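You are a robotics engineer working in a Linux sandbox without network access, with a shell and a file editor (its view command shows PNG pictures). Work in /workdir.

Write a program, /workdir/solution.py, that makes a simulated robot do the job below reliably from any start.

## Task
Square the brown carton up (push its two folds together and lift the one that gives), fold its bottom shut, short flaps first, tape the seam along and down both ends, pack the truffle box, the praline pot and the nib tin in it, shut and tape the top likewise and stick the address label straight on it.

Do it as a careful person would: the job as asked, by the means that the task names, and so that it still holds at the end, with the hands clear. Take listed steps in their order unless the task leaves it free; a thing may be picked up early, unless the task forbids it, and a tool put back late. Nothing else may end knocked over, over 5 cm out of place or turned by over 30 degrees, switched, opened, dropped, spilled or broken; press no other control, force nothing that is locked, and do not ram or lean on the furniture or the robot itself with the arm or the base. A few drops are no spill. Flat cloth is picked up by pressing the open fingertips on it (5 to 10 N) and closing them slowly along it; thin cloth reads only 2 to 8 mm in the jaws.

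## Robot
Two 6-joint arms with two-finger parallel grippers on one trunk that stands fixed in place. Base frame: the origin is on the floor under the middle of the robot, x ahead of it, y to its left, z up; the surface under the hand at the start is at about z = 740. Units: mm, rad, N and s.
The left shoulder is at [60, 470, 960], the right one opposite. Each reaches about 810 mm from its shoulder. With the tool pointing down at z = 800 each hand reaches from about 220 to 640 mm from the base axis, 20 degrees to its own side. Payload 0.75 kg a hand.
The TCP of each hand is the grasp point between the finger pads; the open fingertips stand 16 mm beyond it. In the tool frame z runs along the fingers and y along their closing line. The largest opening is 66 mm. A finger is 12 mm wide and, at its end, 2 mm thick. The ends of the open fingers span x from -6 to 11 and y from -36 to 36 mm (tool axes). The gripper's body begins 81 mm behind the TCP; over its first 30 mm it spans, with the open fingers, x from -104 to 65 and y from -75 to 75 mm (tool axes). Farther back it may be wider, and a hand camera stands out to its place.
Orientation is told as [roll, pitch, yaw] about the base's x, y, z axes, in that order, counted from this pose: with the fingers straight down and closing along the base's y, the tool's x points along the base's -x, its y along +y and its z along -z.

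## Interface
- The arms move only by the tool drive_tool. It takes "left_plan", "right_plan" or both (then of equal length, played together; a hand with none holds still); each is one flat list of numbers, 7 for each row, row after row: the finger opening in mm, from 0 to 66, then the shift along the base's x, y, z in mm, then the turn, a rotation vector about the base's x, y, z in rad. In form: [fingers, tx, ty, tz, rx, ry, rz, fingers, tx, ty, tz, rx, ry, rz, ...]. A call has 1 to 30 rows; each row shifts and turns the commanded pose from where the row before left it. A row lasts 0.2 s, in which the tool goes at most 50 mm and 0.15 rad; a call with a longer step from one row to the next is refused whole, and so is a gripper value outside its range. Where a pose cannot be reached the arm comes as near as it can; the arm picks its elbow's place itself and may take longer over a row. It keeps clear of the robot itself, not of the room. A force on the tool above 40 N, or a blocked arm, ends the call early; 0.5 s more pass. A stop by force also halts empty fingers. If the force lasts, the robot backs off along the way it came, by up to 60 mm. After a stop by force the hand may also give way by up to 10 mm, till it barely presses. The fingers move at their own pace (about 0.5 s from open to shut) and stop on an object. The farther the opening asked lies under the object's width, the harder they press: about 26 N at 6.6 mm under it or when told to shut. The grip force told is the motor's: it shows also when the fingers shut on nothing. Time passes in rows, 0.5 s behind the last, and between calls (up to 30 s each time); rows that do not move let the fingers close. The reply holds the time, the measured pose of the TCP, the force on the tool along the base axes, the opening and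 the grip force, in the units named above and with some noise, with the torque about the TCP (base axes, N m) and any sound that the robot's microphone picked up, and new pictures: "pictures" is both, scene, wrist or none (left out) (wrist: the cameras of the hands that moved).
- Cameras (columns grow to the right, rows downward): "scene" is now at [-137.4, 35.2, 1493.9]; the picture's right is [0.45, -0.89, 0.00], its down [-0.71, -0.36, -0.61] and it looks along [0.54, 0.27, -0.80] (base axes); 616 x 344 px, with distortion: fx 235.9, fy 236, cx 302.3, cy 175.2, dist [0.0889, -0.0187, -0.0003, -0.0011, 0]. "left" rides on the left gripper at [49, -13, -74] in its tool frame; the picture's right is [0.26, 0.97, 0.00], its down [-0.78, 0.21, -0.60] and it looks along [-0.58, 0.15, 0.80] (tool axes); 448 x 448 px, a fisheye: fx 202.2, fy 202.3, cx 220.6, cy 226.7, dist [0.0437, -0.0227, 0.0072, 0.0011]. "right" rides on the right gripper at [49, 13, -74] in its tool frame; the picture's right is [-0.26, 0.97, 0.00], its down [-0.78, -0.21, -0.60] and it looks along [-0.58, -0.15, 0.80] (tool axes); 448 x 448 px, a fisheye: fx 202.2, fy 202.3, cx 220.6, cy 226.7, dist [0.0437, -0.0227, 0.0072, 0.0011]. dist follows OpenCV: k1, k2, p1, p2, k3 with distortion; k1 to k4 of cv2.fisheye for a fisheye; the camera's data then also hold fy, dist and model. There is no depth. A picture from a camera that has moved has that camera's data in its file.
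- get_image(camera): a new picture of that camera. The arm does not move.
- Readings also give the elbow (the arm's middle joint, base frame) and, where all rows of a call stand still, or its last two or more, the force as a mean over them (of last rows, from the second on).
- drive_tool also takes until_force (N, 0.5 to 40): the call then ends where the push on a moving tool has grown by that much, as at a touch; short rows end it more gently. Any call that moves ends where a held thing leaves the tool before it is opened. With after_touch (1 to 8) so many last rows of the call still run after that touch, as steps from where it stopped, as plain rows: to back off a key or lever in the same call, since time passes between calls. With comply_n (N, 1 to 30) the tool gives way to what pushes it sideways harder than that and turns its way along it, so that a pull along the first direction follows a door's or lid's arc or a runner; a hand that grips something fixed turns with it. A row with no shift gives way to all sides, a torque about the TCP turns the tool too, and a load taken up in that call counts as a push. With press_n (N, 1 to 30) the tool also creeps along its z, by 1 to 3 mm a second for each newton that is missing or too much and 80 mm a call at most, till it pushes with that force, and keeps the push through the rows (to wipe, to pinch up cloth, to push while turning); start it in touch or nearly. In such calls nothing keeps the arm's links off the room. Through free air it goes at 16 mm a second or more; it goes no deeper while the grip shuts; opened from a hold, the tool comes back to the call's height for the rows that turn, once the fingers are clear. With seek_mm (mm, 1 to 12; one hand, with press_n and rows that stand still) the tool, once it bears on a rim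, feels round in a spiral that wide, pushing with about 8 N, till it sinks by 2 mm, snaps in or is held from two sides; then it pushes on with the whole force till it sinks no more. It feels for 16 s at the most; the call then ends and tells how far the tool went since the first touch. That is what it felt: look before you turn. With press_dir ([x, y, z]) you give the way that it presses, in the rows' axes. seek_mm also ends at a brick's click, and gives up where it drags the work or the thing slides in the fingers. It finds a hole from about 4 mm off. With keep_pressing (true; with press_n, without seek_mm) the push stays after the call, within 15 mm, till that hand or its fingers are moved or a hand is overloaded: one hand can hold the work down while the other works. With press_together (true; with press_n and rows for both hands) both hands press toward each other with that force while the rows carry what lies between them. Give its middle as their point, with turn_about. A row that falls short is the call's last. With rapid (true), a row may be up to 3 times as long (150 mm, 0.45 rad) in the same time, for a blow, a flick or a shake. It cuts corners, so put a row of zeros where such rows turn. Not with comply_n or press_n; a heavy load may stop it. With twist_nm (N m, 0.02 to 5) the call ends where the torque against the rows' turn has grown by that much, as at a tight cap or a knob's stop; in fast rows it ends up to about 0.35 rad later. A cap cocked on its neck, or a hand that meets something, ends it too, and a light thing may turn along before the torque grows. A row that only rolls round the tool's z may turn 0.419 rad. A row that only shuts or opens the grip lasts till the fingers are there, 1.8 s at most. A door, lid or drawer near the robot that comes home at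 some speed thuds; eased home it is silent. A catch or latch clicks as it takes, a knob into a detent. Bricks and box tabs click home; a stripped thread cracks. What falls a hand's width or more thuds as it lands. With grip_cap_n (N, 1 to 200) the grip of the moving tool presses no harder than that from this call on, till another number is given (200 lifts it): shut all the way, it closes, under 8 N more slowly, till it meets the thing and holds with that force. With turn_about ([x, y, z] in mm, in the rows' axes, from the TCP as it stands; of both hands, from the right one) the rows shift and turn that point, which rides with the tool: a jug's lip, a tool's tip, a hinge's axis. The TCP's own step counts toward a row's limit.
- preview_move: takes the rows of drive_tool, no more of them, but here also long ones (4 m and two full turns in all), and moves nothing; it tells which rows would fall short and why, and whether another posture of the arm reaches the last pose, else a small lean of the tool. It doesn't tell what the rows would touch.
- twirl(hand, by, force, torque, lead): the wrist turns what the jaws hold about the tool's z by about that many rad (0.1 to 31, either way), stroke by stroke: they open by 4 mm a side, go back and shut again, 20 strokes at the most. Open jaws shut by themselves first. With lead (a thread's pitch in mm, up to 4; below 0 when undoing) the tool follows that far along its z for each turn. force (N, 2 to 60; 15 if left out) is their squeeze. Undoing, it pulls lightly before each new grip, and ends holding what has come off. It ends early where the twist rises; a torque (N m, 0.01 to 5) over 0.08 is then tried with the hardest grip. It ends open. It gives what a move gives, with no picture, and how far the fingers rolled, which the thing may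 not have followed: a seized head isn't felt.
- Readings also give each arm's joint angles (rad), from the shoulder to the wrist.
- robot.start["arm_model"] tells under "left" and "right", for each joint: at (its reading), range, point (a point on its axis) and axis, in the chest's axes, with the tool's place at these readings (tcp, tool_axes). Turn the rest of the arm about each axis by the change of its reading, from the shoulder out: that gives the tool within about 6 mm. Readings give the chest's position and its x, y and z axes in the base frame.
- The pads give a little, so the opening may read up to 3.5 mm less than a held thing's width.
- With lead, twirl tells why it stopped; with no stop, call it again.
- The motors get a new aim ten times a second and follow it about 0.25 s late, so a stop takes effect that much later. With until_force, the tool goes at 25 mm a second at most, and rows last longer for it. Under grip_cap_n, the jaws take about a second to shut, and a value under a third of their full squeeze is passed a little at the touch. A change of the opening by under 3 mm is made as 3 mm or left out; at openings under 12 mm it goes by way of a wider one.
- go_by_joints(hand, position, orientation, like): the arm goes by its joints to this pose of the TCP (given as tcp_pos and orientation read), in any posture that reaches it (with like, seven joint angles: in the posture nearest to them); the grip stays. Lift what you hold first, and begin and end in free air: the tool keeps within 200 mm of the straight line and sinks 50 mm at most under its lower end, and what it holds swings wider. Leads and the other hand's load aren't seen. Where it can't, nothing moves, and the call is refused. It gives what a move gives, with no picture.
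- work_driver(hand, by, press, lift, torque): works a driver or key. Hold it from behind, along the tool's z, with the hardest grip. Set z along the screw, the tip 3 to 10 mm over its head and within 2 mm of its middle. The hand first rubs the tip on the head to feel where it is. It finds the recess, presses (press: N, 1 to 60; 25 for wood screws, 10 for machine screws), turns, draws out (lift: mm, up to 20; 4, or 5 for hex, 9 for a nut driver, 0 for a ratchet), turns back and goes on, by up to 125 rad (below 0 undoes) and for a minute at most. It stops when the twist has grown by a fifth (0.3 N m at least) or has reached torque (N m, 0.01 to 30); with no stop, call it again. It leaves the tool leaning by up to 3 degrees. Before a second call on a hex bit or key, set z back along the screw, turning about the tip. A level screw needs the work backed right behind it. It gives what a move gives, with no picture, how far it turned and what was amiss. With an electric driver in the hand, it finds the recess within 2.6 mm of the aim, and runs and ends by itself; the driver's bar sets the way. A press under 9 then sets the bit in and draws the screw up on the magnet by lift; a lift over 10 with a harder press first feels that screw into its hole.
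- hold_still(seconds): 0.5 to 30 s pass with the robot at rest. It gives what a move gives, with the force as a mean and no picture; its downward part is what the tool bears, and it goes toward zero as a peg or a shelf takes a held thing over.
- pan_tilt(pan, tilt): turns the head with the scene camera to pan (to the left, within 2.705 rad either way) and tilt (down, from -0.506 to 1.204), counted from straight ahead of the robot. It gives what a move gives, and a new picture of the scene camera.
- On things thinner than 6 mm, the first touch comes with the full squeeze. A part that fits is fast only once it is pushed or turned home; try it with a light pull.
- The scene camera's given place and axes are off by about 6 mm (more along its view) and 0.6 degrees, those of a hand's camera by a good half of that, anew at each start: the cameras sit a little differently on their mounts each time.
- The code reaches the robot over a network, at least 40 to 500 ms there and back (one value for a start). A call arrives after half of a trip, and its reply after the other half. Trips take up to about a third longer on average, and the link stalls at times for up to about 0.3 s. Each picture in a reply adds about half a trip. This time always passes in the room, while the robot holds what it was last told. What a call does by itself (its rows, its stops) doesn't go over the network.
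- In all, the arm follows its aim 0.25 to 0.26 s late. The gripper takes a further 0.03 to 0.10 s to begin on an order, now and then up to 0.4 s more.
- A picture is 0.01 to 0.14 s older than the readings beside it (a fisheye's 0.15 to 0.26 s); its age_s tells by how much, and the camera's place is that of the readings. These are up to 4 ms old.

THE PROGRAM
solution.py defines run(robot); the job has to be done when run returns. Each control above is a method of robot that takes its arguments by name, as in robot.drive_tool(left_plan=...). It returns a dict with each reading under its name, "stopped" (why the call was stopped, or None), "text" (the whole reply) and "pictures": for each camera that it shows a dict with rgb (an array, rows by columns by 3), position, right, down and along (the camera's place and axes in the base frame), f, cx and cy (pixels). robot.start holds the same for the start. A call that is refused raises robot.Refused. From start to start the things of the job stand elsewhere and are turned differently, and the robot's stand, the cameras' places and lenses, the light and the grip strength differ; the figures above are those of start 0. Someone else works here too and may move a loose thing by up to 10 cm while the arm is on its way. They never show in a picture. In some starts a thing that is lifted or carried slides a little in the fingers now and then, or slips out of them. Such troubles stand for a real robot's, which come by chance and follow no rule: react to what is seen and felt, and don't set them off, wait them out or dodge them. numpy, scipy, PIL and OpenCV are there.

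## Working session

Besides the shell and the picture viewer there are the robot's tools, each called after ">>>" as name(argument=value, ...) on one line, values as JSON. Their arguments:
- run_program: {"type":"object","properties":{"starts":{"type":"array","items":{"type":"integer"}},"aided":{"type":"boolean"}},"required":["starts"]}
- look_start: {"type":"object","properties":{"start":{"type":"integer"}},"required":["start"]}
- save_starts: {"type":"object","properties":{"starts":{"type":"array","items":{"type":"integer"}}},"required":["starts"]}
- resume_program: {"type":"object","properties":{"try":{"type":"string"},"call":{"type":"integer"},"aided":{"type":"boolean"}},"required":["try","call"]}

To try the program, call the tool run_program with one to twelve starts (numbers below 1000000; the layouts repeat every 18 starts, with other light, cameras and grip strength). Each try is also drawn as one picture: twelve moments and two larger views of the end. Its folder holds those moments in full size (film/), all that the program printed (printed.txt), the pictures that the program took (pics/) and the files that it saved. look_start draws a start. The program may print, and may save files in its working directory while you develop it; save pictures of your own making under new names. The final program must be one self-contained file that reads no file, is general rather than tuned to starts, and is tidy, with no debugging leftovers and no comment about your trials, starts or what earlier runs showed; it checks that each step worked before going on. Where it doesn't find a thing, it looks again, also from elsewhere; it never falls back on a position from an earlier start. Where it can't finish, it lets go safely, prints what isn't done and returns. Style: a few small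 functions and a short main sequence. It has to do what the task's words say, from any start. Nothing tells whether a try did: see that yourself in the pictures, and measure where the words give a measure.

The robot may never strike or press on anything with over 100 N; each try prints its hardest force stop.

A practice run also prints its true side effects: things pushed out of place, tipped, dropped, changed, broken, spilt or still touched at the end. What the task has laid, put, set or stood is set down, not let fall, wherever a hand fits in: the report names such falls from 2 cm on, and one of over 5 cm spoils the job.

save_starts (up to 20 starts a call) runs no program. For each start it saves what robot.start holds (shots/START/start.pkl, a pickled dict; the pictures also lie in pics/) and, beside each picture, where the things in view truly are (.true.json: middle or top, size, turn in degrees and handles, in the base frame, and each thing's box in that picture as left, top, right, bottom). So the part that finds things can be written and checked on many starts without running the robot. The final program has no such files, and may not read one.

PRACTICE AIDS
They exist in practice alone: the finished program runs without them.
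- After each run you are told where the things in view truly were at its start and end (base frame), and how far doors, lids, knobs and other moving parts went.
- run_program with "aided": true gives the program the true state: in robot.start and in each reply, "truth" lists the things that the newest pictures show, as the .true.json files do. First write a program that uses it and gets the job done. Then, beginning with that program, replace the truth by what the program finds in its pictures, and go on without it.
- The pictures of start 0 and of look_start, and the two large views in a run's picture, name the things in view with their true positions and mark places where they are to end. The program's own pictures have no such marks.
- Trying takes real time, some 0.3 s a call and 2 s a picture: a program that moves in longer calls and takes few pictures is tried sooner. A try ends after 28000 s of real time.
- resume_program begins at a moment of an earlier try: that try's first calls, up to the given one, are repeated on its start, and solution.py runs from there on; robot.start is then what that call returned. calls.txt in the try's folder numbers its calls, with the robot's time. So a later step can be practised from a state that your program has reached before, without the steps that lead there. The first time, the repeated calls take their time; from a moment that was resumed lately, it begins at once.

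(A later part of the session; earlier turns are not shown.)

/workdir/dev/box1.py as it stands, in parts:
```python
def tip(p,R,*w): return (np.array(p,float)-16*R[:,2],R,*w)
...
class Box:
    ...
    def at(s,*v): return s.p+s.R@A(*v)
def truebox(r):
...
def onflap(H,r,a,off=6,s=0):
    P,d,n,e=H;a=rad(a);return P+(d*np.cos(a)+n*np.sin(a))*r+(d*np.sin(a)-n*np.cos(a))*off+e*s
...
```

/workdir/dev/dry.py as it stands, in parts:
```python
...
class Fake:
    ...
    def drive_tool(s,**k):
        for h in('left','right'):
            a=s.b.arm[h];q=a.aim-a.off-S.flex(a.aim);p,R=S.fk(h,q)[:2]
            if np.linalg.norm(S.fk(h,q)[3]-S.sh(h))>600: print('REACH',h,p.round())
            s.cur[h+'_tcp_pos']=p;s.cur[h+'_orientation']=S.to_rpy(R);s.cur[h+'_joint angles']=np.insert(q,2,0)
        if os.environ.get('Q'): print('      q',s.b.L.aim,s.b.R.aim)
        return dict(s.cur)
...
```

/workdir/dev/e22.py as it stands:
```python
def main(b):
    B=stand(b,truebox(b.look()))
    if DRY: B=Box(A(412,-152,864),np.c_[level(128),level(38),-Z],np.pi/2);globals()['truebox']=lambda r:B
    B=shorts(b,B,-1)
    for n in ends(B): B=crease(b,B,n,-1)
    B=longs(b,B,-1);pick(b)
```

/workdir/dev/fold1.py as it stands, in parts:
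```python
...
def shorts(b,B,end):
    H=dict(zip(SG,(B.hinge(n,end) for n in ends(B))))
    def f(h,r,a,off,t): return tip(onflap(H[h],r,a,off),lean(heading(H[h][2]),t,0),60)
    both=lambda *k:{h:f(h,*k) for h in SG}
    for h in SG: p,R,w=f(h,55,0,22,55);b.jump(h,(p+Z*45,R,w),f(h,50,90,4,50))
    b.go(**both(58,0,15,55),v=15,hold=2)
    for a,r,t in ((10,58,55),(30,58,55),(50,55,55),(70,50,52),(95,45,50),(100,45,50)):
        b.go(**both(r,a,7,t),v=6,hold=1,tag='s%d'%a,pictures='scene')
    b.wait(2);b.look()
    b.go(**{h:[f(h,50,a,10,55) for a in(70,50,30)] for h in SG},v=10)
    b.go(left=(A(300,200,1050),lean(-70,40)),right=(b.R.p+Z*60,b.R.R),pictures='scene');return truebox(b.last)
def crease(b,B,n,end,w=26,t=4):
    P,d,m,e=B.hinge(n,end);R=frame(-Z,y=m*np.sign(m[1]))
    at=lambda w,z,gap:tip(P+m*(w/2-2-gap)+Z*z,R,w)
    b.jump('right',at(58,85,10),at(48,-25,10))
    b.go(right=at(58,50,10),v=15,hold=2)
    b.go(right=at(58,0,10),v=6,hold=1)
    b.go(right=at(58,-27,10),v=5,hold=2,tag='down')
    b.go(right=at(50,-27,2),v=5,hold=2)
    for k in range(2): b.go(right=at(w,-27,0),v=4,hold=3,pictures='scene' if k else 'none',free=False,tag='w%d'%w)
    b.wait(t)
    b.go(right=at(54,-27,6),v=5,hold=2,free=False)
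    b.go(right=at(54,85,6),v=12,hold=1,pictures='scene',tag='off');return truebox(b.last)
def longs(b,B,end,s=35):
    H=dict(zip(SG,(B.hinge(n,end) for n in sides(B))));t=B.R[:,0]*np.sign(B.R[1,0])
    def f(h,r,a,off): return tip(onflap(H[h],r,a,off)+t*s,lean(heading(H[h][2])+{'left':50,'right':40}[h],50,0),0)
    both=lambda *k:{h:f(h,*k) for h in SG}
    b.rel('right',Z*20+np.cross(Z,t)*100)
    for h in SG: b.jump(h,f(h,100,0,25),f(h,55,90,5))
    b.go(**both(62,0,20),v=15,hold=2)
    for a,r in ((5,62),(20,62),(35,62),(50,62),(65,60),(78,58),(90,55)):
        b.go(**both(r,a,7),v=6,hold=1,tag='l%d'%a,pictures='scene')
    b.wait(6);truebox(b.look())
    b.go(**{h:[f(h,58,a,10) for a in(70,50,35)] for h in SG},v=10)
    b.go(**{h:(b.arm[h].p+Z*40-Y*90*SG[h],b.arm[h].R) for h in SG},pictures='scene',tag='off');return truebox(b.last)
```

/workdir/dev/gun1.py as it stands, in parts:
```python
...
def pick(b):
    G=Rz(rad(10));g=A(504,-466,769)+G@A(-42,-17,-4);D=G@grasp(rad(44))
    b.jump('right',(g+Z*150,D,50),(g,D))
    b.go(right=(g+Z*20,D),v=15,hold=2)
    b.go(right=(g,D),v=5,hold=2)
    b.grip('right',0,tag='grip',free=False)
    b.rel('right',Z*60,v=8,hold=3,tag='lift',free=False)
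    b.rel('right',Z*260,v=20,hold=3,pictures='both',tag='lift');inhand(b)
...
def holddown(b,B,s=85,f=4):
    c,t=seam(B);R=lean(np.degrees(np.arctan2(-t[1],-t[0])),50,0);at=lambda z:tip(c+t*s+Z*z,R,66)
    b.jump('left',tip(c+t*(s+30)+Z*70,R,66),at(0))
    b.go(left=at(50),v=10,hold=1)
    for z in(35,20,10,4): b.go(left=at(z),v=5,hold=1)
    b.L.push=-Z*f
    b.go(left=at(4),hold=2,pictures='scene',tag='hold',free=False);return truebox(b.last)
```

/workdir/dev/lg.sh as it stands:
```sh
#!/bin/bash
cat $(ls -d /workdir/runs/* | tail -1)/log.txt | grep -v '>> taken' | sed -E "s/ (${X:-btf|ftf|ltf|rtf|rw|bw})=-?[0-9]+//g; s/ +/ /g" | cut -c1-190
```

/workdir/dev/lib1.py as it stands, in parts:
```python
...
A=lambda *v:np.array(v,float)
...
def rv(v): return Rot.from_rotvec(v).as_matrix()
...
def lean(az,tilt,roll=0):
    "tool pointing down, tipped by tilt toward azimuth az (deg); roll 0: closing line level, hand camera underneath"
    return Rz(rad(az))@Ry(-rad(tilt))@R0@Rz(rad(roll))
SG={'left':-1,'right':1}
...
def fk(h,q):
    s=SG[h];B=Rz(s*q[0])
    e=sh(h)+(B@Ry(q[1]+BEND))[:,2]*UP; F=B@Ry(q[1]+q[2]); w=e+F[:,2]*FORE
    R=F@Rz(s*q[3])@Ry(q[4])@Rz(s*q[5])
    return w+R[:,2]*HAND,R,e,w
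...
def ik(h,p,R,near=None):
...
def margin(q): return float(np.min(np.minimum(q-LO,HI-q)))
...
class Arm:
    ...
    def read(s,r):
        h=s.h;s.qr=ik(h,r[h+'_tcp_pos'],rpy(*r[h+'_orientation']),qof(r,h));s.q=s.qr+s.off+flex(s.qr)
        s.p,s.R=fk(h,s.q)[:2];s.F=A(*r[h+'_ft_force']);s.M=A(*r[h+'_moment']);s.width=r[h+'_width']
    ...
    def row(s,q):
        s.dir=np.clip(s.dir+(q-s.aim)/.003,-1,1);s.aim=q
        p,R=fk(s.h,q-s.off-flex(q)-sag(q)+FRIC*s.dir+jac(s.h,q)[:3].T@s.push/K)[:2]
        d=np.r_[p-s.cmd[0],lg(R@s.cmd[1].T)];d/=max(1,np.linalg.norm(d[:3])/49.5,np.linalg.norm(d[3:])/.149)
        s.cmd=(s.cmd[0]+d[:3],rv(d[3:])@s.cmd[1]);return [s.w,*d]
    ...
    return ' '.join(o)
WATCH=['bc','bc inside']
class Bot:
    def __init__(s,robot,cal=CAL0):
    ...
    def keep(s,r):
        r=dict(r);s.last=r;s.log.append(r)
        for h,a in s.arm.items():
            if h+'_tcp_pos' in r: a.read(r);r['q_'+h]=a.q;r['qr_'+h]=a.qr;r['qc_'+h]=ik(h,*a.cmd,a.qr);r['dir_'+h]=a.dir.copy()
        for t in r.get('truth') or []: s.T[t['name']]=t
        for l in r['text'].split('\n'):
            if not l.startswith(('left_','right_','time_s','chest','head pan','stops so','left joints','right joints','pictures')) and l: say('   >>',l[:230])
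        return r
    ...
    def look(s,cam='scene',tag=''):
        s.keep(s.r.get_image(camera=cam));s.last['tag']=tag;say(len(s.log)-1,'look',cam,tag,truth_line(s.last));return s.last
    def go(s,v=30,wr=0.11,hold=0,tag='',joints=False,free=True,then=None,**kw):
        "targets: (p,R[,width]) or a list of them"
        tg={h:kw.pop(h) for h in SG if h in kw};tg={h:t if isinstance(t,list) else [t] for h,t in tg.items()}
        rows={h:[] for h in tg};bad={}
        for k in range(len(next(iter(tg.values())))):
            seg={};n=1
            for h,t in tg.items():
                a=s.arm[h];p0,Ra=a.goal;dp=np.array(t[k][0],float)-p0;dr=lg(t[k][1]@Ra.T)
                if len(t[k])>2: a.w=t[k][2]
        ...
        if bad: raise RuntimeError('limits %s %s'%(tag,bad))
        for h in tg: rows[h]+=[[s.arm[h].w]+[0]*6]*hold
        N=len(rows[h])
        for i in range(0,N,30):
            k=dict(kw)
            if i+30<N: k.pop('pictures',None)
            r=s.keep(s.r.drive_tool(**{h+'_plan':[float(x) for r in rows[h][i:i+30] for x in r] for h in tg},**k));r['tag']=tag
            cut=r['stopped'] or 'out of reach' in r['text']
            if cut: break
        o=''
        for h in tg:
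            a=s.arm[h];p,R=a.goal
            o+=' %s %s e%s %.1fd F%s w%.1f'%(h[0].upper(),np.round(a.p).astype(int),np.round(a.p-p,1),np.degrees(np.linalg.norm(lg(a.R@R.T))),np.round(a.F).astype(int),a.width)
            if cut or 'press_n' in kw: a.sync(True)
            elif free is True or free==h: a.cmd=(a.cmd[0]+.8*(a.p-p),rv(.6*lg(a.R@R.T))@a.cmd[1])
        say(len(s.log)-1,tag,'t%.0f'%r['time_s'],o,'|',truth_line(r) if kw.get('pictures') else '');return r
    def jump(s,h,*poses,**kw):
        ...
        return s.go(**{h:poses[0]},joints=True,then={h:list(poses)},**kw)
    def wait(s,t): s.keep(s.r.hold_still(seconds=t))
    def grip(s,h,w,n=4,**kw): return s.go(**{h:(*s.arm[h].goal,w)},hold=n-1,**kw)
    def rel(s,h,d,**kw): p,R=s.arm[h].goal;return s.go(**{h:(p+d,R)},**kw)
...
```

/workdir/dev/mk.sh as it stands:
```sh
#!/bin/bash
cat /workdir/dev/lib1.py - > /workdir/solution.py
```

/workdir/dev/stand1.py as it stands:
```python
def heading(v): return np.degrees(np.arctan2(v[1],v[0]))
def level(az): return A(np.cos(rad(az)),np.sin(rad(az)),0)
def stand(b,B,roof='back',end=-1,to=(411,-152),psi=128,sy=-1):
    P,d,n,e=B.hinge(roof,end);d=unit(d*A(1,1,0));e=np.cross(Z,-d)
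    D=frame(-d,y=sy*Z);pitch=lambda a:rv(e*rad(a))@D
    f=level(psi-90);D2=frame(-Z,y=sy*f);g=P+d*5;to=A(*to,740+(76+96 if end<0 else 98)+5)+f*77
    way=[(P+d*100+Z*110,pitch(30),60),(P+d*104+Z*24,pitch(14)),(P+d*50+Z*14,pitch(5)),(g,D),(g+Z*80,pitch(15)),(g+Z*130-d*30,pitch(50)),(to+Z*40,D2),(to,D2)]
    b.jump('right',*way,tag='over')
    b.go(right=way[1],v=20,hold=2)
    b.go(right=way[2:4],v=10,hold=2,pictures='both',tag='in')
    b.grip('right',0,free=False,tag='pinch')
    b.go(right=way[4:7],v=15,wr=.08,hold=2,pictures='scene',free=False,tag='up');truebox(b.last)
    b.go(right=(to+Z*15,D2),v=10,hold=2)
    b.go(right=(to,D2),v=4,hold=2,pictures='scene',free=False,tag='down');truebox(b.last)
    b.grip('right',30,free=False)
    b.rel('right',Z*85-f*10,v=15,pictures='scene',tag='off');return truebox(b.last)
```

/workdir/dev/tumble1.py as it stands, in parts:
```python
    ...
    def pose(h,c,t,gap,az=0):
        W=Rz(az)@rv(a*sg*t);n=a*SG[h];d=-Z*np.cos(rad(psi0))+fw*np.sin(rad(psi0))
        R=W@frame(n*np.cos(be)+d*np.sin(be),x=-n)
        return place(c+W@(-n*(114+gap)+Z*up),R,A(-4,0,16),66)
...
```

View /tmp/m.png

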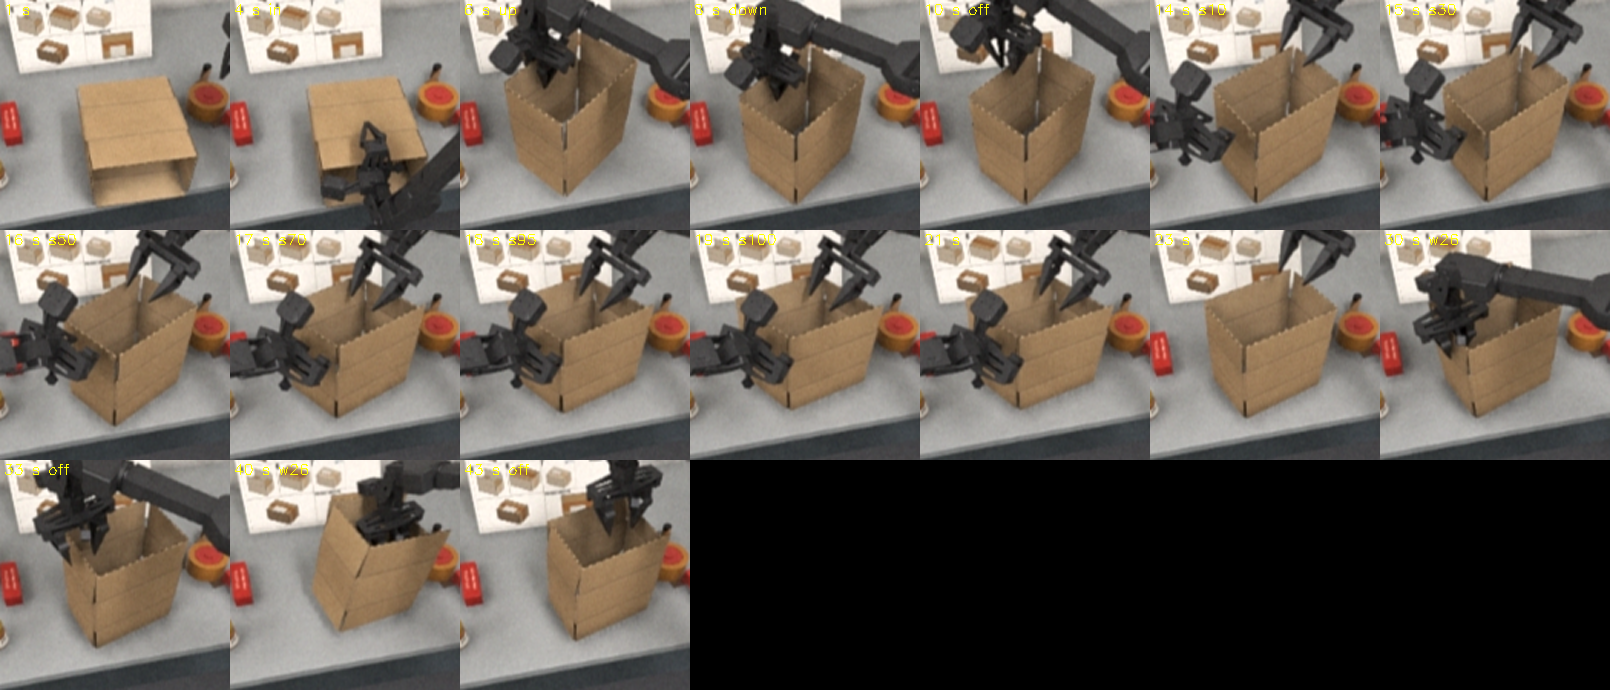

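```bash
cd /workdir
python3 - <<'E'
s=open('/workdir/dev/lib1.py').read()
s=s.replace('''    def wait(s,t)''','''    def travel(s,h,pose,z=1010,load=(),step=.1,tag='travel',**kw):
        a=s.arm[h];q0=a.aim;q1=ik(h,*pose[:2]);pts=np.array([*HULL,*load]);way=[q0]
        if len(pose)>2: a.w=pose[2]
        def lifted(q):
            q=q.copy()
            while (lambda p,R:p[2]+(pts@R[2]).min())(*fk(h,q)[:2])<z and q[1]>-1: q[1]-=.01
            return q
        n=2+int(abs(q1-q0).max()/.15);way=np.array([q0]+[lifted(q0+(q1-q0)*k) for k in np.linspace(0,1,n)]+[q1])
        d=np.r_[0,np.cumsum([max(np.linalg.norm(v-u)/step,np.linalg.norm(fk(h,v)[0]-fk(h,u)[0])/30) for u,v in zip(way,way[1:])])]
        Q=np.array([np.interp(np.linspace(0,d[-1],2+int(d[-1]))[1:],d,c) for c in way.T]).T
        if margin(q1-a.off)<0: raise RuntimeError('limits %s %s %s'%(tag,h,q1))
        rows=[a.row(q) for q in Q]
        while len(rows)>0:
            r=s.keep(s.r.drive_tool(**{h+'_plan':[float(x) for r in rows[:30] for x in r]}));rows=rows[30:]
            if r['stopped'] or 'out of reach' in r['text']: raise RuntimeError('stopped')
        return s.go(**{h:pose},hold=1,tag=tag,**kw)
    def wait(s,t)''')
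s=s.replace("WATCH=['bc','bc inside']","WATCH=['bc','bc inside']\nHULL=[(0,36,16),(0,-36,16),(62,25,-62),(62,-25,-62),(-104,22,-95),(-104,-22,-95),(25,75,-72),(25,-75,-72),(-25,75,-72),(-25,-75,-72)]")
s=s.replace("            if cut: break\n","            if cut: break\n        if cut and 'left the tool' not in r['text'] and 'until_force' not in kw: s.go=None\n")
open('/workdir/dev/lib1.py','w').write(s)
s=open('/workdir/dev/fold1.py').read()
s=s.replace("p,R,w=f(h,55,0,22,55);b.jump(h,(p+Z*45,R,w),f(h,50,90,4,50))","b.travel(h,f(h,65,0,25,55))")
s=s.replace("b.jump('right',at(58,85,10),at(48,-25,10))\n    b.go(right=at(58,50,10),v=15,hold=2)","b.travel('right',at(58,60,10))")
s=s.replace("at(54,85,6)","at(54,60,6)").replace("    b.rel('right',Z*20+np.cross(Z,t)*100)\n","").replace("for h in SG: b.jump(h,f(h,100,0,25),f(h,55,90,5))","for h in ('right','left'): b.travel(h,f(h,75,0,25))")
s=s.replace("b.go(left=(A(300,200,1050),lean(-70,40)),right=(b.R.p+Z*60,b.R.R),pictures='scene')","b.travel('left',PARK['left'],pictures='scene')")
s=s.replace("b.go(**{h:(b.arm[h].p+Z*40-Y*90*SG[h],b.arm[h].R) for h in SG},pictures='scene',tag='off')","for h in SG: b.travel(h,PARK[h],pictures='scene')\n    ").replace("\n    ;return","\n    return")
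s="PARK={'left':(A(330,220,1060),lean(-60,20)),'right':(A(400,-430,1060),lean(10,20))}\n"+s
open('/workdir/dev/fold1.py','w').write(s)
s=open('/workdir/dev/stand1.py').read()
s=s.replace("b.grip('right',30,free=False)\n    b.rel('right',Z*85-f*10,v=15,pictures='scene',tag='off')","b.grip('right',40,free=False)\n    b.rel('right',Z*60,v=15,pictures='scene',tag='off')")
open('/workdir/dev/stand1.py','w').write(s)
s=open('/workdir/dev/gun1.py').read()
s=s.replace("b.jump('right',(g+Z*150,D,50),(g,D))","b.travel('right',(g+Z*70,D,50),z=900)")
s=s.replace("b.jump('left',tip(c+t*(s+30)+Z*70,R,66),at(0))\n    b.go(left=at(50),v=10,hold=1)","b.travel('left',at(55))")
open('/workdir/dev/gun1.py','w').write(s)
E
sed -i "s/    B=shorts(b,B,-1)/    B=shorts(b,B,-1)/" dev/e22.py; sed -i "s/for h in SG: b.travel(h,f(h,65,0,25,55))/for h in ('right','left'): b.travel(h,f(h,65,0,25,55))/" dev/fold1.py
cat dev/box1.py dev/stand1.py dev/fold1.py dev/gun1.py dev/e22.py | dev/mk.sh;  python3 dev/dry.py 024 24 | cut -c 1-120
```

```text
ok
```

>>> resume_program(try="036_start0", call=25, aided=true)

```text
start 0: the program ran to its end; ended at 238 s after 72 calls; force stops 0; side effects: order gun is still touched; picture: runs/037_start0/film.png
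truly, at the start (base frame, mm): truffle box middle [578.0, 88.0, 757.0], turned 3.0 degrees; brown carton inside top [438.0, -55.0, 818.0], turned -90.0 degrees; praline pot middle [405.0, 134.0, 773.0], turned 6.0 degrees; nib tin middle [380.0, 346.0, 776.0], turned 5.0 degrees; address label middle [615.0, 200.0, 815.0], turned -90.0 degrees; brown carton left bottom flap middle [398.0, -20.0, 748.0], turned to 0.0 degrees (shut 90.0, open 0.0); brown carton front bottom flap middle [394.0, -55.0, 742.0], turned to 0.0 degrees (shut 90.0, open 0.0); brown carton back bottom flap middle [394.0, -205.0, 751.0], turned to 0.0 degrees (shut 90.0, open 0.0); brown carton left wall middle [480.0, -20.0, 748.0], turned to 2.0 degrees (shut 90.0, open 0.0); brown carton back wall middle [480.0, -205.0, 751.0], turned to 178.0 degrees (shut 90.0, open 0.0); brown carton left top flap middle [562.0, -20.0, 748.0], turned to 0.0 degrees (shut 90.0, open 0.0); brown carton front top flap middle [566.0, -55.0, 742.0], turned to 0.0 degrees (shut 90.0, open 0.0)
truly, at the end (base frame, mm): brown carton middle [359.0, -163.0, 863.0], turned -58.0 degrees; truffle box middle [578.0, 88.0, 757.0], turned 3.0 degrees; brown carton inside top [424.0, -122.0, 906.0], turned -58.0 degrees; praline pot middle [405.0, 134.0, 773.0], turned 6.0 degrees; nib tin middle [380.0, 346.0, 776.0], turned 5.0 degrees; address label middle [615.0, 200.0, 815.0], turned -90.0 degrees; red tape gun middle [497.0, -460.0, 1083.0], turned 10.0 degrees; brown carton left wall middle [365.0, -27.0, 863.0], turned to 90.1 degrees (shut 90.0, open 0.0); brown carton left bottom flap middle [385.0, -59.0, 911.0], turned to 85.2 degrees (shut 90.0, open 0.0); brown carton right bottom flap middle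 [463.0, -184.0, 911.0], turned to 84.9 degrees (shut 90.0, open 0.0); brown carton right wall middle [483.0, -217.0, 863.0], turned to 90.1 degrees (shut 90.0, open 0.0); brown carton front bottom flap middle [375.0, -153.0, 945.0], turned to 30.3 degrees (shut 90.0, open 0.0); brown carton back bottom flap middle [472.0, -91.0, 944.0], turned to 31.2 degrees (shut 90.0, open 0.0); brown carton left top flap middle [365.0, -27.0, 781.0], turned to -0.3 degrees (shut 90.0, open 0.0); brown carton back wall middle [489.0, -81.0, 863.0], turned to 89.9 degrees (shut 90.0, open 0.0); brown carton right top flap middle [483.0, -216.0, 781.0], turned to 0.7 degrees (shut 90.0, open 0.0)
truly, parts that move: brown carton left bottom flap turns from 90 (shut) to 0 (open) degrees: 0 at the start, 0 to 142.5 on the way, 85.2 at the end; brown carton front bottom flap turns from 90 (shut) to 0 (open) degrees: 0 at the start, 0 to 54.6 on the way, 30.3 at the end; brown carton back bottom flap turns from 90 (shut) to 0 (open) degrees: 0 at the start, 0 to 60.8 on the way, 31.2 at the end; brown carton left wall turns from 90 (shut) to 0 (open) degrees: 2 at the start, 2 to 92.1 on the way, 90.1 at the end; brown carton back wall turns from 90 (shut) to 0 (open) degrees: 178 at the start, 87.9 to 178 on the way, 89.9 at the end; brown carton left top flap turns from 90 (shut) to 0 (open) degrees: 0 at the start, -0.4 to 0 on the way, -0.3 at the end; brown carton front top flap turns from 90 (shut) to 0 (open) degrees: 0 at the start, -19.6 to 0.7 on the way, -7.8 at the end; brown carton right wall turns from 90 (shut) to 0 (open) degrees: 92.1 at the start, 87.9 to 92.1 on the way, 90.1 at the end
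```

```bash
cd /workdir; dev/lg.sh | tail -n +12; S=200 N=8 W=75 C=[420,-150,900] python3 dev/show.py - scene
```

```text
9 t96 R [ 473 -107 919] e[ 1.5 -2.1 1.5] 0.4d F[5 4 1] w39.5 | 
10 off t97 R [ 473 -107 981] e[ 1.4 -2.3 4.3] 0.7d F[-10 -8 -4] w39.5 | lw=89
 box [ 415. -154. 864.] a [-0.61 0.79 0. ] c [-0. 0. -1.] th 89 n11 e1.5
12 travel t102 R [ 505 -272 984] e[-0.7 1. 1.8] 0.2d F[0 0 1] w59.5 | 
14 travel t108 L [322 -37 982] e[-0.8 -2. -0.5] 0.4d F[-2 7 0] w60.1 | 
15 t109 L [330 -42 973] e[ 0.8 0.7 -1.8] 0.6d F[-3 6 2] w60.1 R [ 501 -265 972] e[ 0.9 -0.5 -2.9] 0.4d F[14 2 -1] w59.5 | 
16 s10 t111 L [338 -58 974] e[-1.5 -0.3 -1.9] 0.2d F[-3 10 -1] w60.1 R [ 491 -253 976] e[ 1.2 -3.2 0.1] 0.6d F[14 0 -1] w59.5 | lbf=4 lw=88 rbf=3
17 s30 t112 L [349 -75 972] e[-3.1 -1.6 0.9] 0.5d F[-6 10 1] w60.1 R [ 484 -245 972] e[ 6.4 -10.3 1. ] 1.7d F[13 -2 1] w59.5 | lbf=22 lw=88 rbf=14
18 s50 t114 L [359 -87 961] e[-1.2 -2. 3.1] 0.3d F[-6 9 4] w60.1 R [ 472 -224 961] e[ 3. -2.1 3.3] 0.8d F[12 -2 1] w59.8 | lbf=40 lw=88 rbf=41
19 s70 t115 L [365 -93 949] e[ 0.3 -1.6 7. ] 1.2d F[-3 6 6] w60.1 R [ 464 -213 943] e[-0.5 3.8 1.8] 0.5d F[12 0 3] w59.5 | lbf=58 lw=88 rbf=70
20 s95 t117 L [370 -90 922] e[4.7 2.1 0.2] 0.5d F[-4 7 5] w60.1 R [ 456 -204 921] e[-7.2 11.1 -0.1] 1.9d F[-2 0 4] w59.5 | lbf=93 lw=89 rbf=98
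21 s100 t118 L [369 -91 918] e[3.6 1.2 1.1] 0.7d F[0 0 6] w60.1 R [ 460 -209 917] e[-3.9 6.3 -0.4] 1.0d F[0 1 5] w59.5 | lbf=97 lw=89 rbf=104
23 look scene lbf=98 lw=89 rbf=104
24 t123 L [345 -67 957] e[-2.9 0.7 -8.6] 0.9d F[ 4 -8 -3] w60.1 R [ 482 -243 962] e[ 0.3 -3. -3. ] 0.9d F[-9 -1 1] w59.5 | 
26 travel t129 L [ 329 222 1063] e[-1.3 2.3 3.4] 0.5d F[ 5 -4 1] w60.1 | lbf=55 lw=89 rbf=58
 box [ 411. -149. 864.] a [-0.61 0.79 -0. ] c [-0. -0. -1.] th 89 n11 e1.2
28 travel t136 R [354 -76 985] e[ 1.2 -1.7 0.7] 0.6d F[1 0 3] w59.5 | 
29 t140 R [356 -76 926] e[ 3.3 -2.3 2.1] 0.1d F[2 1 4] w56.9 | 
30 down t142 R [353 -72 899] e[0.2 1.6 2.5] 0.3d F[1 1 6] w56.9 | 
31 t143 R [355 -77 895] e[-0.7 0.7 -2. ] 0.2d F[5 6 2] w49.9 | 
32 w26 t145 R [350 -72 895] e[ 0.7 -2.4 -2.3] 0.6d F[-4 -7 0] w27.3 | lbf=142 lw=88 rbf=58
33 w26 t146 R [350 -71 895] e[ 0.5 -2.1 -2.3] 0.6d F[-5 -7 0] w27.3 | lbf=142 lw=88 rbf=58
35 t152 R [353 -76 895] e[-1.2 0.1 -2.3] 0.4d F[4 5 0] w54.3 | 
36 off t154 R [353 -77 979] e[-0.6 -1.3 -5. ] 0.3d F[ 2 2 -3] w54.3 | lbf=85 lw=88 rbf=58
 box [ 406. -142. 864.] a [-0.62 0.79 -0. ] c [ 0. 0. -1.] th 88 n11 e1.7
38 travel t158 R [ 464 -215 985] e[-1. 0.9 1.3] 0.1d F[-4 -1 0] w58.2 | 
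39 t161 R [ 465 -215 927] e[-0.5 1.6 3. ] 0.7d F[1 1 5] w58.5 | 
40 down t163 R [ 467 -217 897] e[ 1.2 -0.6 0.4] 0.2d F[1 0 5] w58.2 | 
41 t164 R [ 466 -216 896] e[ 3.1 -3.4 -0.6] 0.7d F[4 1 4] w50.7 | 
42 w26 t166 R [ 465 -217 896] e[-3.6 4.3 -1.2] 0.4d F[0 1 4] w27.0 | lbf=85 lw=88 rbf=141
43 w26 t167 R [ 465 -217 896] e[-3.6 4.3 -1.2] 0.4d F[-3 -1 3] w27.0 | lbf=85 lw=88 rbf=141
45 t173 R [ 462 -213 896] e[-1.9 1.9 -1. ] 0.4d F[2 1 2] w53.8 | 
46 off t175 R [ 461 -214 983] e[-2.9 0.8 -1.4] 0.5d F[ 1 0 -4] w53.8 | lbf=85 lw=88 rbf=84
 box [ 405. -140. 864.] a [-0.61 0.79 0. ] c [-0. 0. -1.] th 88 n11 e1.3
48 travel t182 R [ 298 -182 1000] e[-0.6 2.8 3.1] 0.3d F[-1 -1 2] w0.0 | 
50 travel t187 L [465 -41 991] e[-1.1 -0.7 -6.5] 0.9d F[-8 8 -1] w0.0 | 
51 t188 L [464 -44 984] e[ 1.4 -0.2 -0.5] 0.4d F[ 2 -1 2] w0.0 R [ 300 -180 986] e[-2.3 1.5 1.6] 0.7d F[-1 0 1] w0.0 | 
52 l5 t190 L [451 -53 983] e[ 2.7 1.4 -1.9] 0.4d F[ 13 -10 0] w0.0 R [ 317 -170 984] e[ 0.1 0.1 -0.7] 0.1d F[-4 -4 0] w0.0 | lbf=85 lw=88 rbf=84
53 l20 t192 L [451 -53 983] e[16.4 11.3 -0.3] 1.9d F[14 -8 0] w0.0 R [ 330 -161 982] e[ 0.5 -0.1 -1.4] 0.0d F[-7 -5 1] w0.0 | bbf=7 fbf=8 lbf=85 lw=88 rbf=84
54 l35 t193 L [444 -61 980] e[20.6 13.2 3.1] 2.6d F[14 -5 0] w0.0 R [ 340 -151 977] e[-1.9 0.1 -0.3] 0.3d F[-9 -8 2] w0.0 | bbf=18 fbf=20 lbf=85 lw=89 rbf=85
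55 l50 t194 L [414 -83 976] e[ 1.1 -1.3 8.3] 1.4d F[7 1 3] w0.0 R [ 353 -142 968] e[0.5 1.4 0.7] 0.2d F[-8 -8 3] w0.0 | bbf=48 fbf=40 lbf=86 lw=90 rbf=87
56 l65 t196 L [ 384 -102 954] e[-21.4 -15. -0.2] 2.3d F[2 2 8] w0.0 R [ 360 -137 960] e[1.2 1.3 5.9] 0.8d F[-6 -4 6] w0.0 | bbf=60 fbf=54 lbf=88 lw=90 rbf=88
57 l78 t197 L [391 -98 953] e[-11.3 -8.8 11.8] 1.9d F[ 0 4 15] w0.0 R [ 367 -134 959] e[ 4.7 2.1 17.5] 2.5d F[-8 -6 18] w0.0 | bbf=60 fbf=54 lbf=88 lw=90 rbf=88
58 l90 t198 L [407 -90 949] e[ 4. -1. 19.6] 1.9d F[-2 9 22] w0.0 R [ 369 -132 944] e[ 7.7 3.9 15. ] 3.0d F[-4 -4 29] w0.0 | bbf=61 fbf=54 lbf=88 lw=90 rbf=88
60 look scene bbf=61 fbf=55 lbf=88 lw=90 rbf=88
 box [ 436. -122. 860.] a [-0.55 0.83 -0. ] c [ 0. 0. -1.] th 90 n11 e1.8
61 t207 L [414 -72 950] e[-13.1 -1.4 -25.8] 2.2d F[ 0 -2 0] w0.0 R [ 330 -161 948] e[ -8. -7.2 -27.3] 3.3d F[ 6 4 -3] w0.0 | 
63 travel t212 L [ 331 223 1054] e[ 0.5 3.3 -6.2] 0.9d F[ 5 -3 2] w0.0 | bbf=31 fbf=30 lbf=85 lw=90 rbf=85
65 travel t218 R [ 396 -433 1055] e[-3.7 -3. -4.7] 1.2d F[ 2 0 -4] w0.0 | bbf=31 fbf=30 lbf=85 lw=90 rbf=85
 box [ 424. -122. 863.] a [-0.53 0.85 -0. ] c [ 0. 0. -1.] th 90 n10 e1.7
67 travel t226 R [ 463 -489 824] e[ -3. 1.3 -10.7] 1.3d F[-3 0 3] w50.4 | 
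68 t228 R [ 469 -491 783] e[ 3.1 -1.2 -1.9] 0.4d F[-3 0 4] w50.4 | 
69 t230 R [ 466 -490 765] e[ 0.9 -0. -0.3] 0.4d F[-4 0 3] w50.4 | 
70 grip t231 R [ 467 -492 765] e[ 1.9 -1.7 -0.4] 0.5d F[-5 1 5] w21.6 | 
71 lift t234 R [ 464 -493 823] e[-1.7 -3.3 -2. ] 1.0d F[ 5 -2 -10] w21.6 | 
72 lift t238 R [ 463 -492 1087] e[-2.8 -2. 2.1] 0.8d F[ 3 0 -9] w21.6 | bbf=31 fbf=30 lbf=85 lw=90 rbf=85
 gun c in tool [ 25.64 -25.75 29.83] expect [ 31.79 -17. 31.45] gam 53.6 yaw 0.4 M [-0.13 0.11 -0.05]
```

View /tmp/m.png

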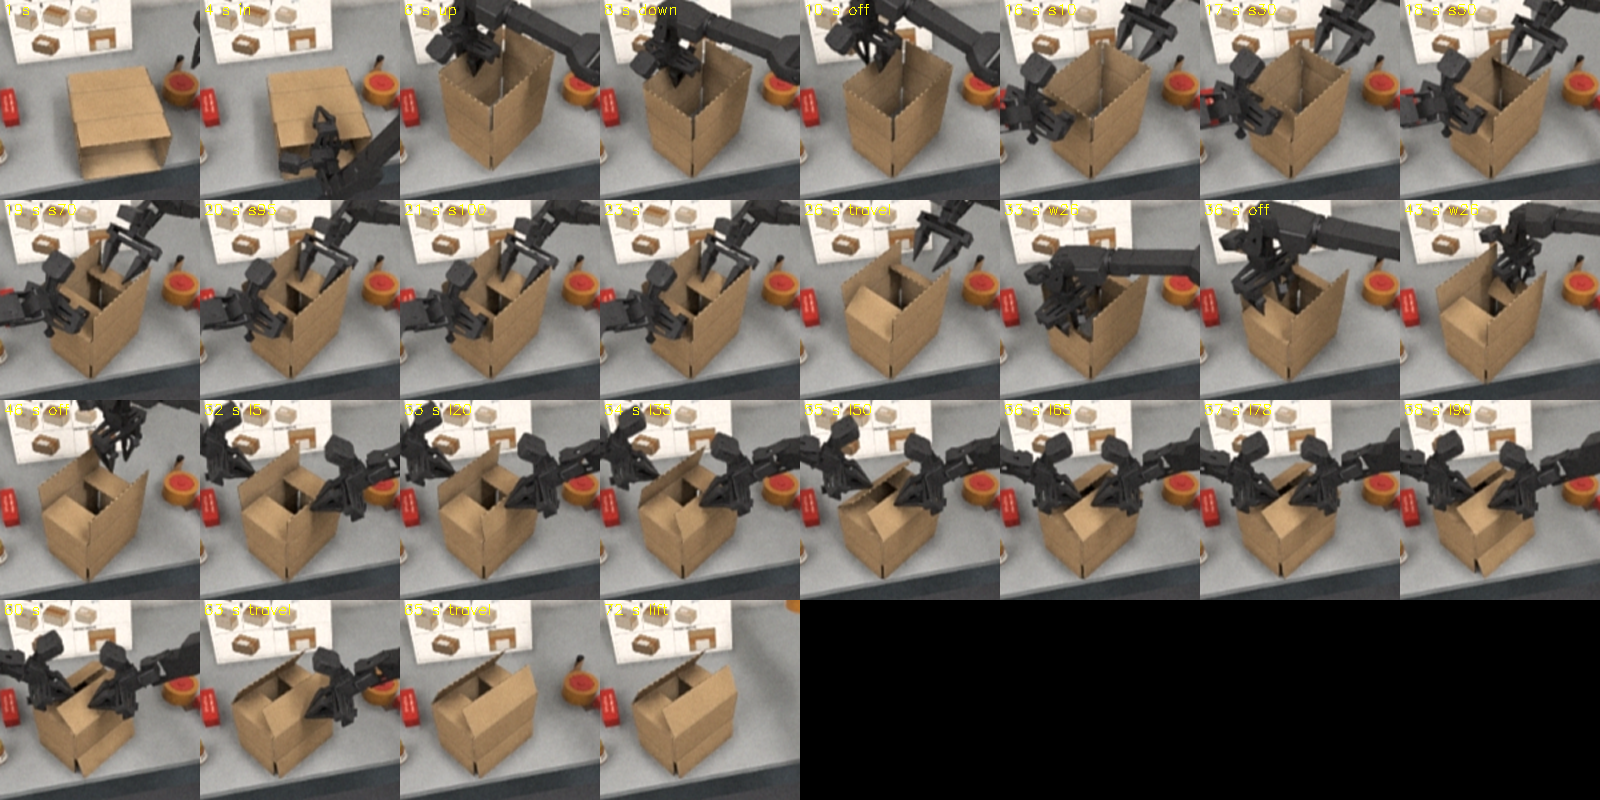

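```bash
cd /workdir
grep -n "17[4-9]" runs/037_start0/calls.txt | head; python3 - <<'E'
s=open('/workdir/dev/lib1.py').read()
s=s.replace("free=True,then=None,**kw)","free=True,then=None,gain=.8,**kw)").replace("a.cmd=(a.cmd[0]+.8*(a.p-p),rv(.6*lg","a.cmd=(a.cmd[0]+gain*(a.p-p),rv(.75*gain*lg")
open('/workdir/dev/lib1.py','w').write(s)
s=open('/workdir/dev/fold1.py').read()
a=s.index("    for a,r in ((5,62)");b=s.index("    for h in SG: b.travel(h,PARK")
s=s[:a]+'''    b.go(**both(62,0,8),v=6,hold=1)
    for a in range(8,90,8):
        for h in SG: b.arm[h].push=-onflap((0*Z,*H[h][1:]),0,a,4*min(1,a/22))
        b.go(**both(62-a/11,a,6),v=5,hold=1,tag='l%d'%a,pictures='scene',gain=.4);truebox(b.last)
    b.wait(6);truebox(b.look())
    for h in SG: b.arm[h].push=0*Z
    b.go(**{h:[f(h,58,a,10) for a in(70,50,35)] for h in SG},v=10,free=False)
'''+s[b:]
open('/workdir/dev/fold1.py','w').write(s)
E
cat > dev/e23.py <<'E'
def main(b):
    B=truebox(b.look())
    B=longs(b,B,-1,s=25);pick(b)
E
cat dev/box1.py dev/stand1.py dev/fold1.py dev/gun1.py dev/e23.py | dev/mk.sh;  python3 dev/dry.py 037 46 | cut -c 1-120
```

```text
71:71 175.4 s drive_tool
ok
```

>>> resume_program(try="037_start0", call=71, aided=true)

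```text
start 0: the program ran to its end; ended at 243 s after 32 calls; force stops 0; side effects: order gun is still touched; picture: runs/038_start0/film.png
truly, at the start (base frame, mm): truffle box middle [578.0, 88.0, 757.0], turned 3.0 degrees; brown carton inside top [438.0, -55.0, 818.0], turned -90.0 degrees; praline pot middle [405.0, 134.0, 773.0], turned 6.0 degrees; nib tin middle [380.0, 346.0, 776.0], turned 5.0 degrees; address label middle [615.0, 200.0, 815.0], turned -90.0 degrees; brown carton left bottom flap middle [398.0, -20.0, 748.0], turned to 0.0 degrees (shut 90.0, open 0.0); brown carton front bottom flap middle [394.0, -55.0, 742.0], turned to 0.0 degrees (shut 90.0, open 0.0); brown carton back bottom flap middle [394.0, -205.0, 751.0], turned to 0.0 degrees (shut 90.0, open 0.0); brown carton left wall middle [480.0, -20.0, 748.0], turned to 2.0 degrees (shut 90.0, open 0.0); brown carton back wall middle [480.0, -205.0, 751.0], turned to 178.0 degrees (shut 90.0, open 0.0); brown carton left top flap middle [562.0, -20.0, 748.0], turned to 0.0 degrees (shut 90.0, open 0.0); brown carton front top flap middle [566.0, -55.0, 742.0], turned to 0.0 degrees (shut 90.0, open 0.0)
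truly, at the end (base frame, mm): brown carton middle [345.0, -185.0, 864.0], turned -53.0 degrees; truffle box middle [578.0, 88.0, 757.0], turned 3.0 degrees; brown carton inside top [406.0, -139.0, 906.0], turned -53.0 degrees; praline pot middle [405.0, 134.0, 773.0], turned 6.0 degrees; nib tin middle [380.0, 346.0, 776.0], turned 5.0 degrees; address label middle [615.0, 200.0, 815.0], turned -90.0 degrees; red tape gun middle [499.0, -459.0, 1085.0], turned 10.0 degrees; brown carton right bottom flap middle [451.0, -198.0, 910.0], turned to 87.5 degrees (shut 90.0, open 0.0); brown carton right wall middle [474.0, -229.0, 864.0], turned to 89.4 degrees (shut 90.0, open 0.0); brown carton left wall middle [340.0, -50.0, 864.0], turned to 89.4 degrees (shut 90.0, open 0.0); brown carton left bottom flap middle [363.0, -81.0, 910.0], turned to 87.5 degrees (shut 90.0, open 0.0); brown carton front bottom flap middle [369.0, -167.0, 935.0], turned to 52.4 degrees (shut 90.0, open 0.0); brown carton back bottom flap middle [445.0, -112.0, 936.0], turned to 52.2 degrees (shut 90.0, open 0.0); brown carton right top flap middle [474.0, -229.0, 782.0], turned to 0.0 degrees (shut 90.0, open 0.0); brown carton left top flap middle [340.0, -50.0, 782.0], turned to -0.0 degrees (shut 90.0, open 0.0); brown carton back wall middle [469.0, -94.0, 864.0], turned to 90.6 degrees (shut 90.0, open 0.0)
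truly, parts that move: brown carton left bottom flap turns from 90 (shut) to 0 (open) degrees: 0 at the start, 0 to 142.5 on the way, 87.5 at the end; brown carton front bottom flap turns from 90 (shut) to 0 (open) degrees: 0 at the start, 0 to 90.3 on the way, 52.4 at the end; brown carton back bottom flap turns from 90 (shut) to 0 (open) degrees: 0 at the start, 0 to 90.3 on the way, 52.2 at the end; brown carton left wall turns from 90 (shut) to 0 (open) degrees: 2 at the start, 2 to 92.1 on the way, 89.4 at the end; brown carton back wall turns from 90 (shut) to 0 (open) degrees: 178 at the start, 87.9 to 178 on the way, 90.6 at the end; brown carton left top flap turns from 90 (shut) to 0 (open) degrees: 0 at the start, 0 to 0 on the way, -0 at the end; brown carton front top flap turns from 90 (shut) to 0 (open) degrees: 0 at the start, 0 to 0.8 on the way, 0.4 at the end; brown carton right wall turns from 90 (shut) to 0 (open) degrees: 92.1 at the start, 87.8 to 92.1 on the way, 89.4 at the end
```

```bash
cd /workdir; X='btf|ltf|rtf|rw|bw|lw|lbf|rbf' dev/lg.sh | sed -E 's/ w0.0//g; s/ c \[.*//' 
```

```text
1 look scene 
 box [ 405. -140. 864.] a [-0.61 0.79 0. ]
3 travel t182 R [ 304 -189 1009] e[-0.6 3.3 11.6] 1.5d F[ 0 -1 3] | 
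5 travel t187 L [472 -50 993] e[-0.1 -1.5 -4. ] 0.7d F[-10 8 -3] | 
6 t189 L [468 -52 977] e[-0.2 -0.6 -6.9] 0.5d F[ 5 -5 -1] R [ 307 -188 987] e[-1.4 1.5 2.2] 0.7d F[1 0 2] | 
7 t190 L [459 -59 986] e[-0. -0.4 2. ] 0.2d F[ 13 -12 0] R [ 318 -183 985] e[ 0.2 -0.3 0.5] 0.3d F[-4 -2 0] | 
8 l8 t191 L [451 -64 985] e[0.4 0.9 1.4] 0.5d F[13 -8 0] R [ 328 -177 984] e[ 1.3 -1. -0.2] 0.7d F[-5 -6 -1] | bbf=5 fbf=6
 box [ 406. -140. 864.] a [-0.61 0.79 -0. ]
9 l16 t192 L [445 -69 984] e[1.4 1.6 2.1] 0.6d F[13 -5 1] R [ 334 -172 981] e[ 1.6 -1.2 -0.9] 0.5d F[-9 -7 2] | bbf=12 fbf=13
 box [ 407. -140. 864.] a [-0.61 0.79 -0. ]
10 l24 t194 L [438 -73 982] e[0.2 2. 2.9] 0.4d F[ 9 -1 0] R [ 342 -166 978] e[ 3.1 -0.3 -0.9] 0.3d F[-8 -8 2] | bbf=20 fbf=22
 box [ 407. -139. 864.] a [-0.61 0.8 -0. ]
11 l32 t195 L [432 -79 979] e[-0.4 0.8 3.8] 0.4d F[14 -5 3] R [ 346 -163 975] e[ 1. -1.8 -0.3] 0.4d F[-8 -7 4] | bbf=27 fbf=28
 box [ 406. -139. 864.] a [-0.6 0.8 0. ]
12 l40 t196 L [427 -83 976] e[0.2 1.2 5.2] 0.8d F[10 -2 5] R [ 352 -159 971] e[ 1.5 -1.8 0.4] 0.5d F[-7 -7 6] | bbf=34 fbf=36
 box [ 407. -140. 864.] a [-0.6 0.8 -0. ]
13 l48 t197 L [422 -87 971] e[0.1 0.4 5.8] 1.1d F[7 0 6] R [ 357 -155 966] e[ 2.4 -1.2 0.3] 0.5d F[-5 -7 6] | bbf=42 fbf=46
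 box [ 407. -140. 864.] a [-0.6 0.8 -0. ]
14 l56 t198 L [415 -92 962] e[-3.2 -1.9 2.6] 1.0d F[3 0 8] R [ 362 -152 959] e[ 2.7 -1.1 0.3] 0.5d F[-4 -5 7] | bbf=55 fbf=56
 box [ 407. -140. 864.] a [-0.6 0.8 -0. ]
15 l64 t200 L [408 -98 945] e[-6.8 -4.8 -7.7] 1.1d F[-1 2 7] R [ 365 -149 952] e[ 2.6 -1. 0. ] 0.6d F[-3 -5 8] | bbf=74 fbf=65
 box [ 407. -139. 864.] a [-0.6 0.8 0. ]
16 l72 t201 L [407 -99 941] e[-5.5 -4.2 -3.7] 1.1d F[0 0 7] R [ 366 -148 945] e[ 1.9 -1.2 0.1] 0.7d F[-1 -3 7] | bbf=77 fbf=74
 box [ 407. -140. 864.] a [-0.6 0.8 -0. ]
17 l80 t202 L [413 -95 934] e[ 2.5 1.1 -3.8] 0.8d F[ 2 -2 7] R [ 368 -146 938] e[ 2. -1.1 0.1] 0.4d F[ 2 -1 8] | bbf=84 fbf=83
 box [ 407. -140. 864.] a [-0.6 0.8 -0. ]
18 l88 t203 L [417 -93 930] e[6.6 3.8 0. ] 0.8d F[1 0 8] R [ 362 -141 932] e[-5. 3.8 1.4] 0.7d F[ 2 1 11] | bbf=88 fbf=90
 box [ 407. -140. 864.] a [-0.6 0.8 -0. ]
20 look scene bbf=90 fbf=90
 box [ 407. -140. 864.] a [-0.6 0.8 -0. ]
21 t212 L [435 -77 969] e[ 2.4 1.7 -6.2] 1.4d F[-1 0 -4] R [ 339 -160 978] e[-5.2 2.2 2.3] 0.9d F[ 4 3 -2] | 
23 travel t217 L [ 332 223 1065] e[2. 2.9 5.1] 1.8d F[ 5 -4 2] | bbf=52 fbf=52
25 travel t224 R [ 393 -428 1063] e[-7.1 1.8 2.8] 1.3d F[ 3 -1 -1] | bbf=52 fbf=52
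 box [ 407. -139. 864.] a [-0.6 0.8 0. ]
27 travel t231 R [ 464 -491 827] e[-1.6 -1.3 -8.4] 1.3d F[-2 0 2] w50.2 | 
28 t233 R [ 467 -490 783] e[ 1.5 -0.5 -1.9] 0.4d F[-3 0 4] w50.2 | 
29 t235 R [ 465 -489 765] e[-0.3 1.5 -0.5] 0.5d F[-3 1 4] w50.2 | 
30 grip t236 R [ 466 -491 764] e[ 0.8 -0.5 -0.6] 0.3d F[-4 0 2] w21.8 | 
31 lift t239 R [ 463 -491 822] e[-2.9 -0.5 -2.7] 1.2d F[ 3 -1 -8] w21.6 | 
32 lift t243 R [ 464 -491 1088] e[-1.9 -1.3 2.9] 0.5d F[ 2 0 -8] w21.6 | bbf=52 fbf=52
 gun c in tool [ 27.29 -25.58 30.02] expect [ 31.79 -17. 31.45] gam 53.0 yaw 0.5 M [-0.13 0.09 -0.06]
```

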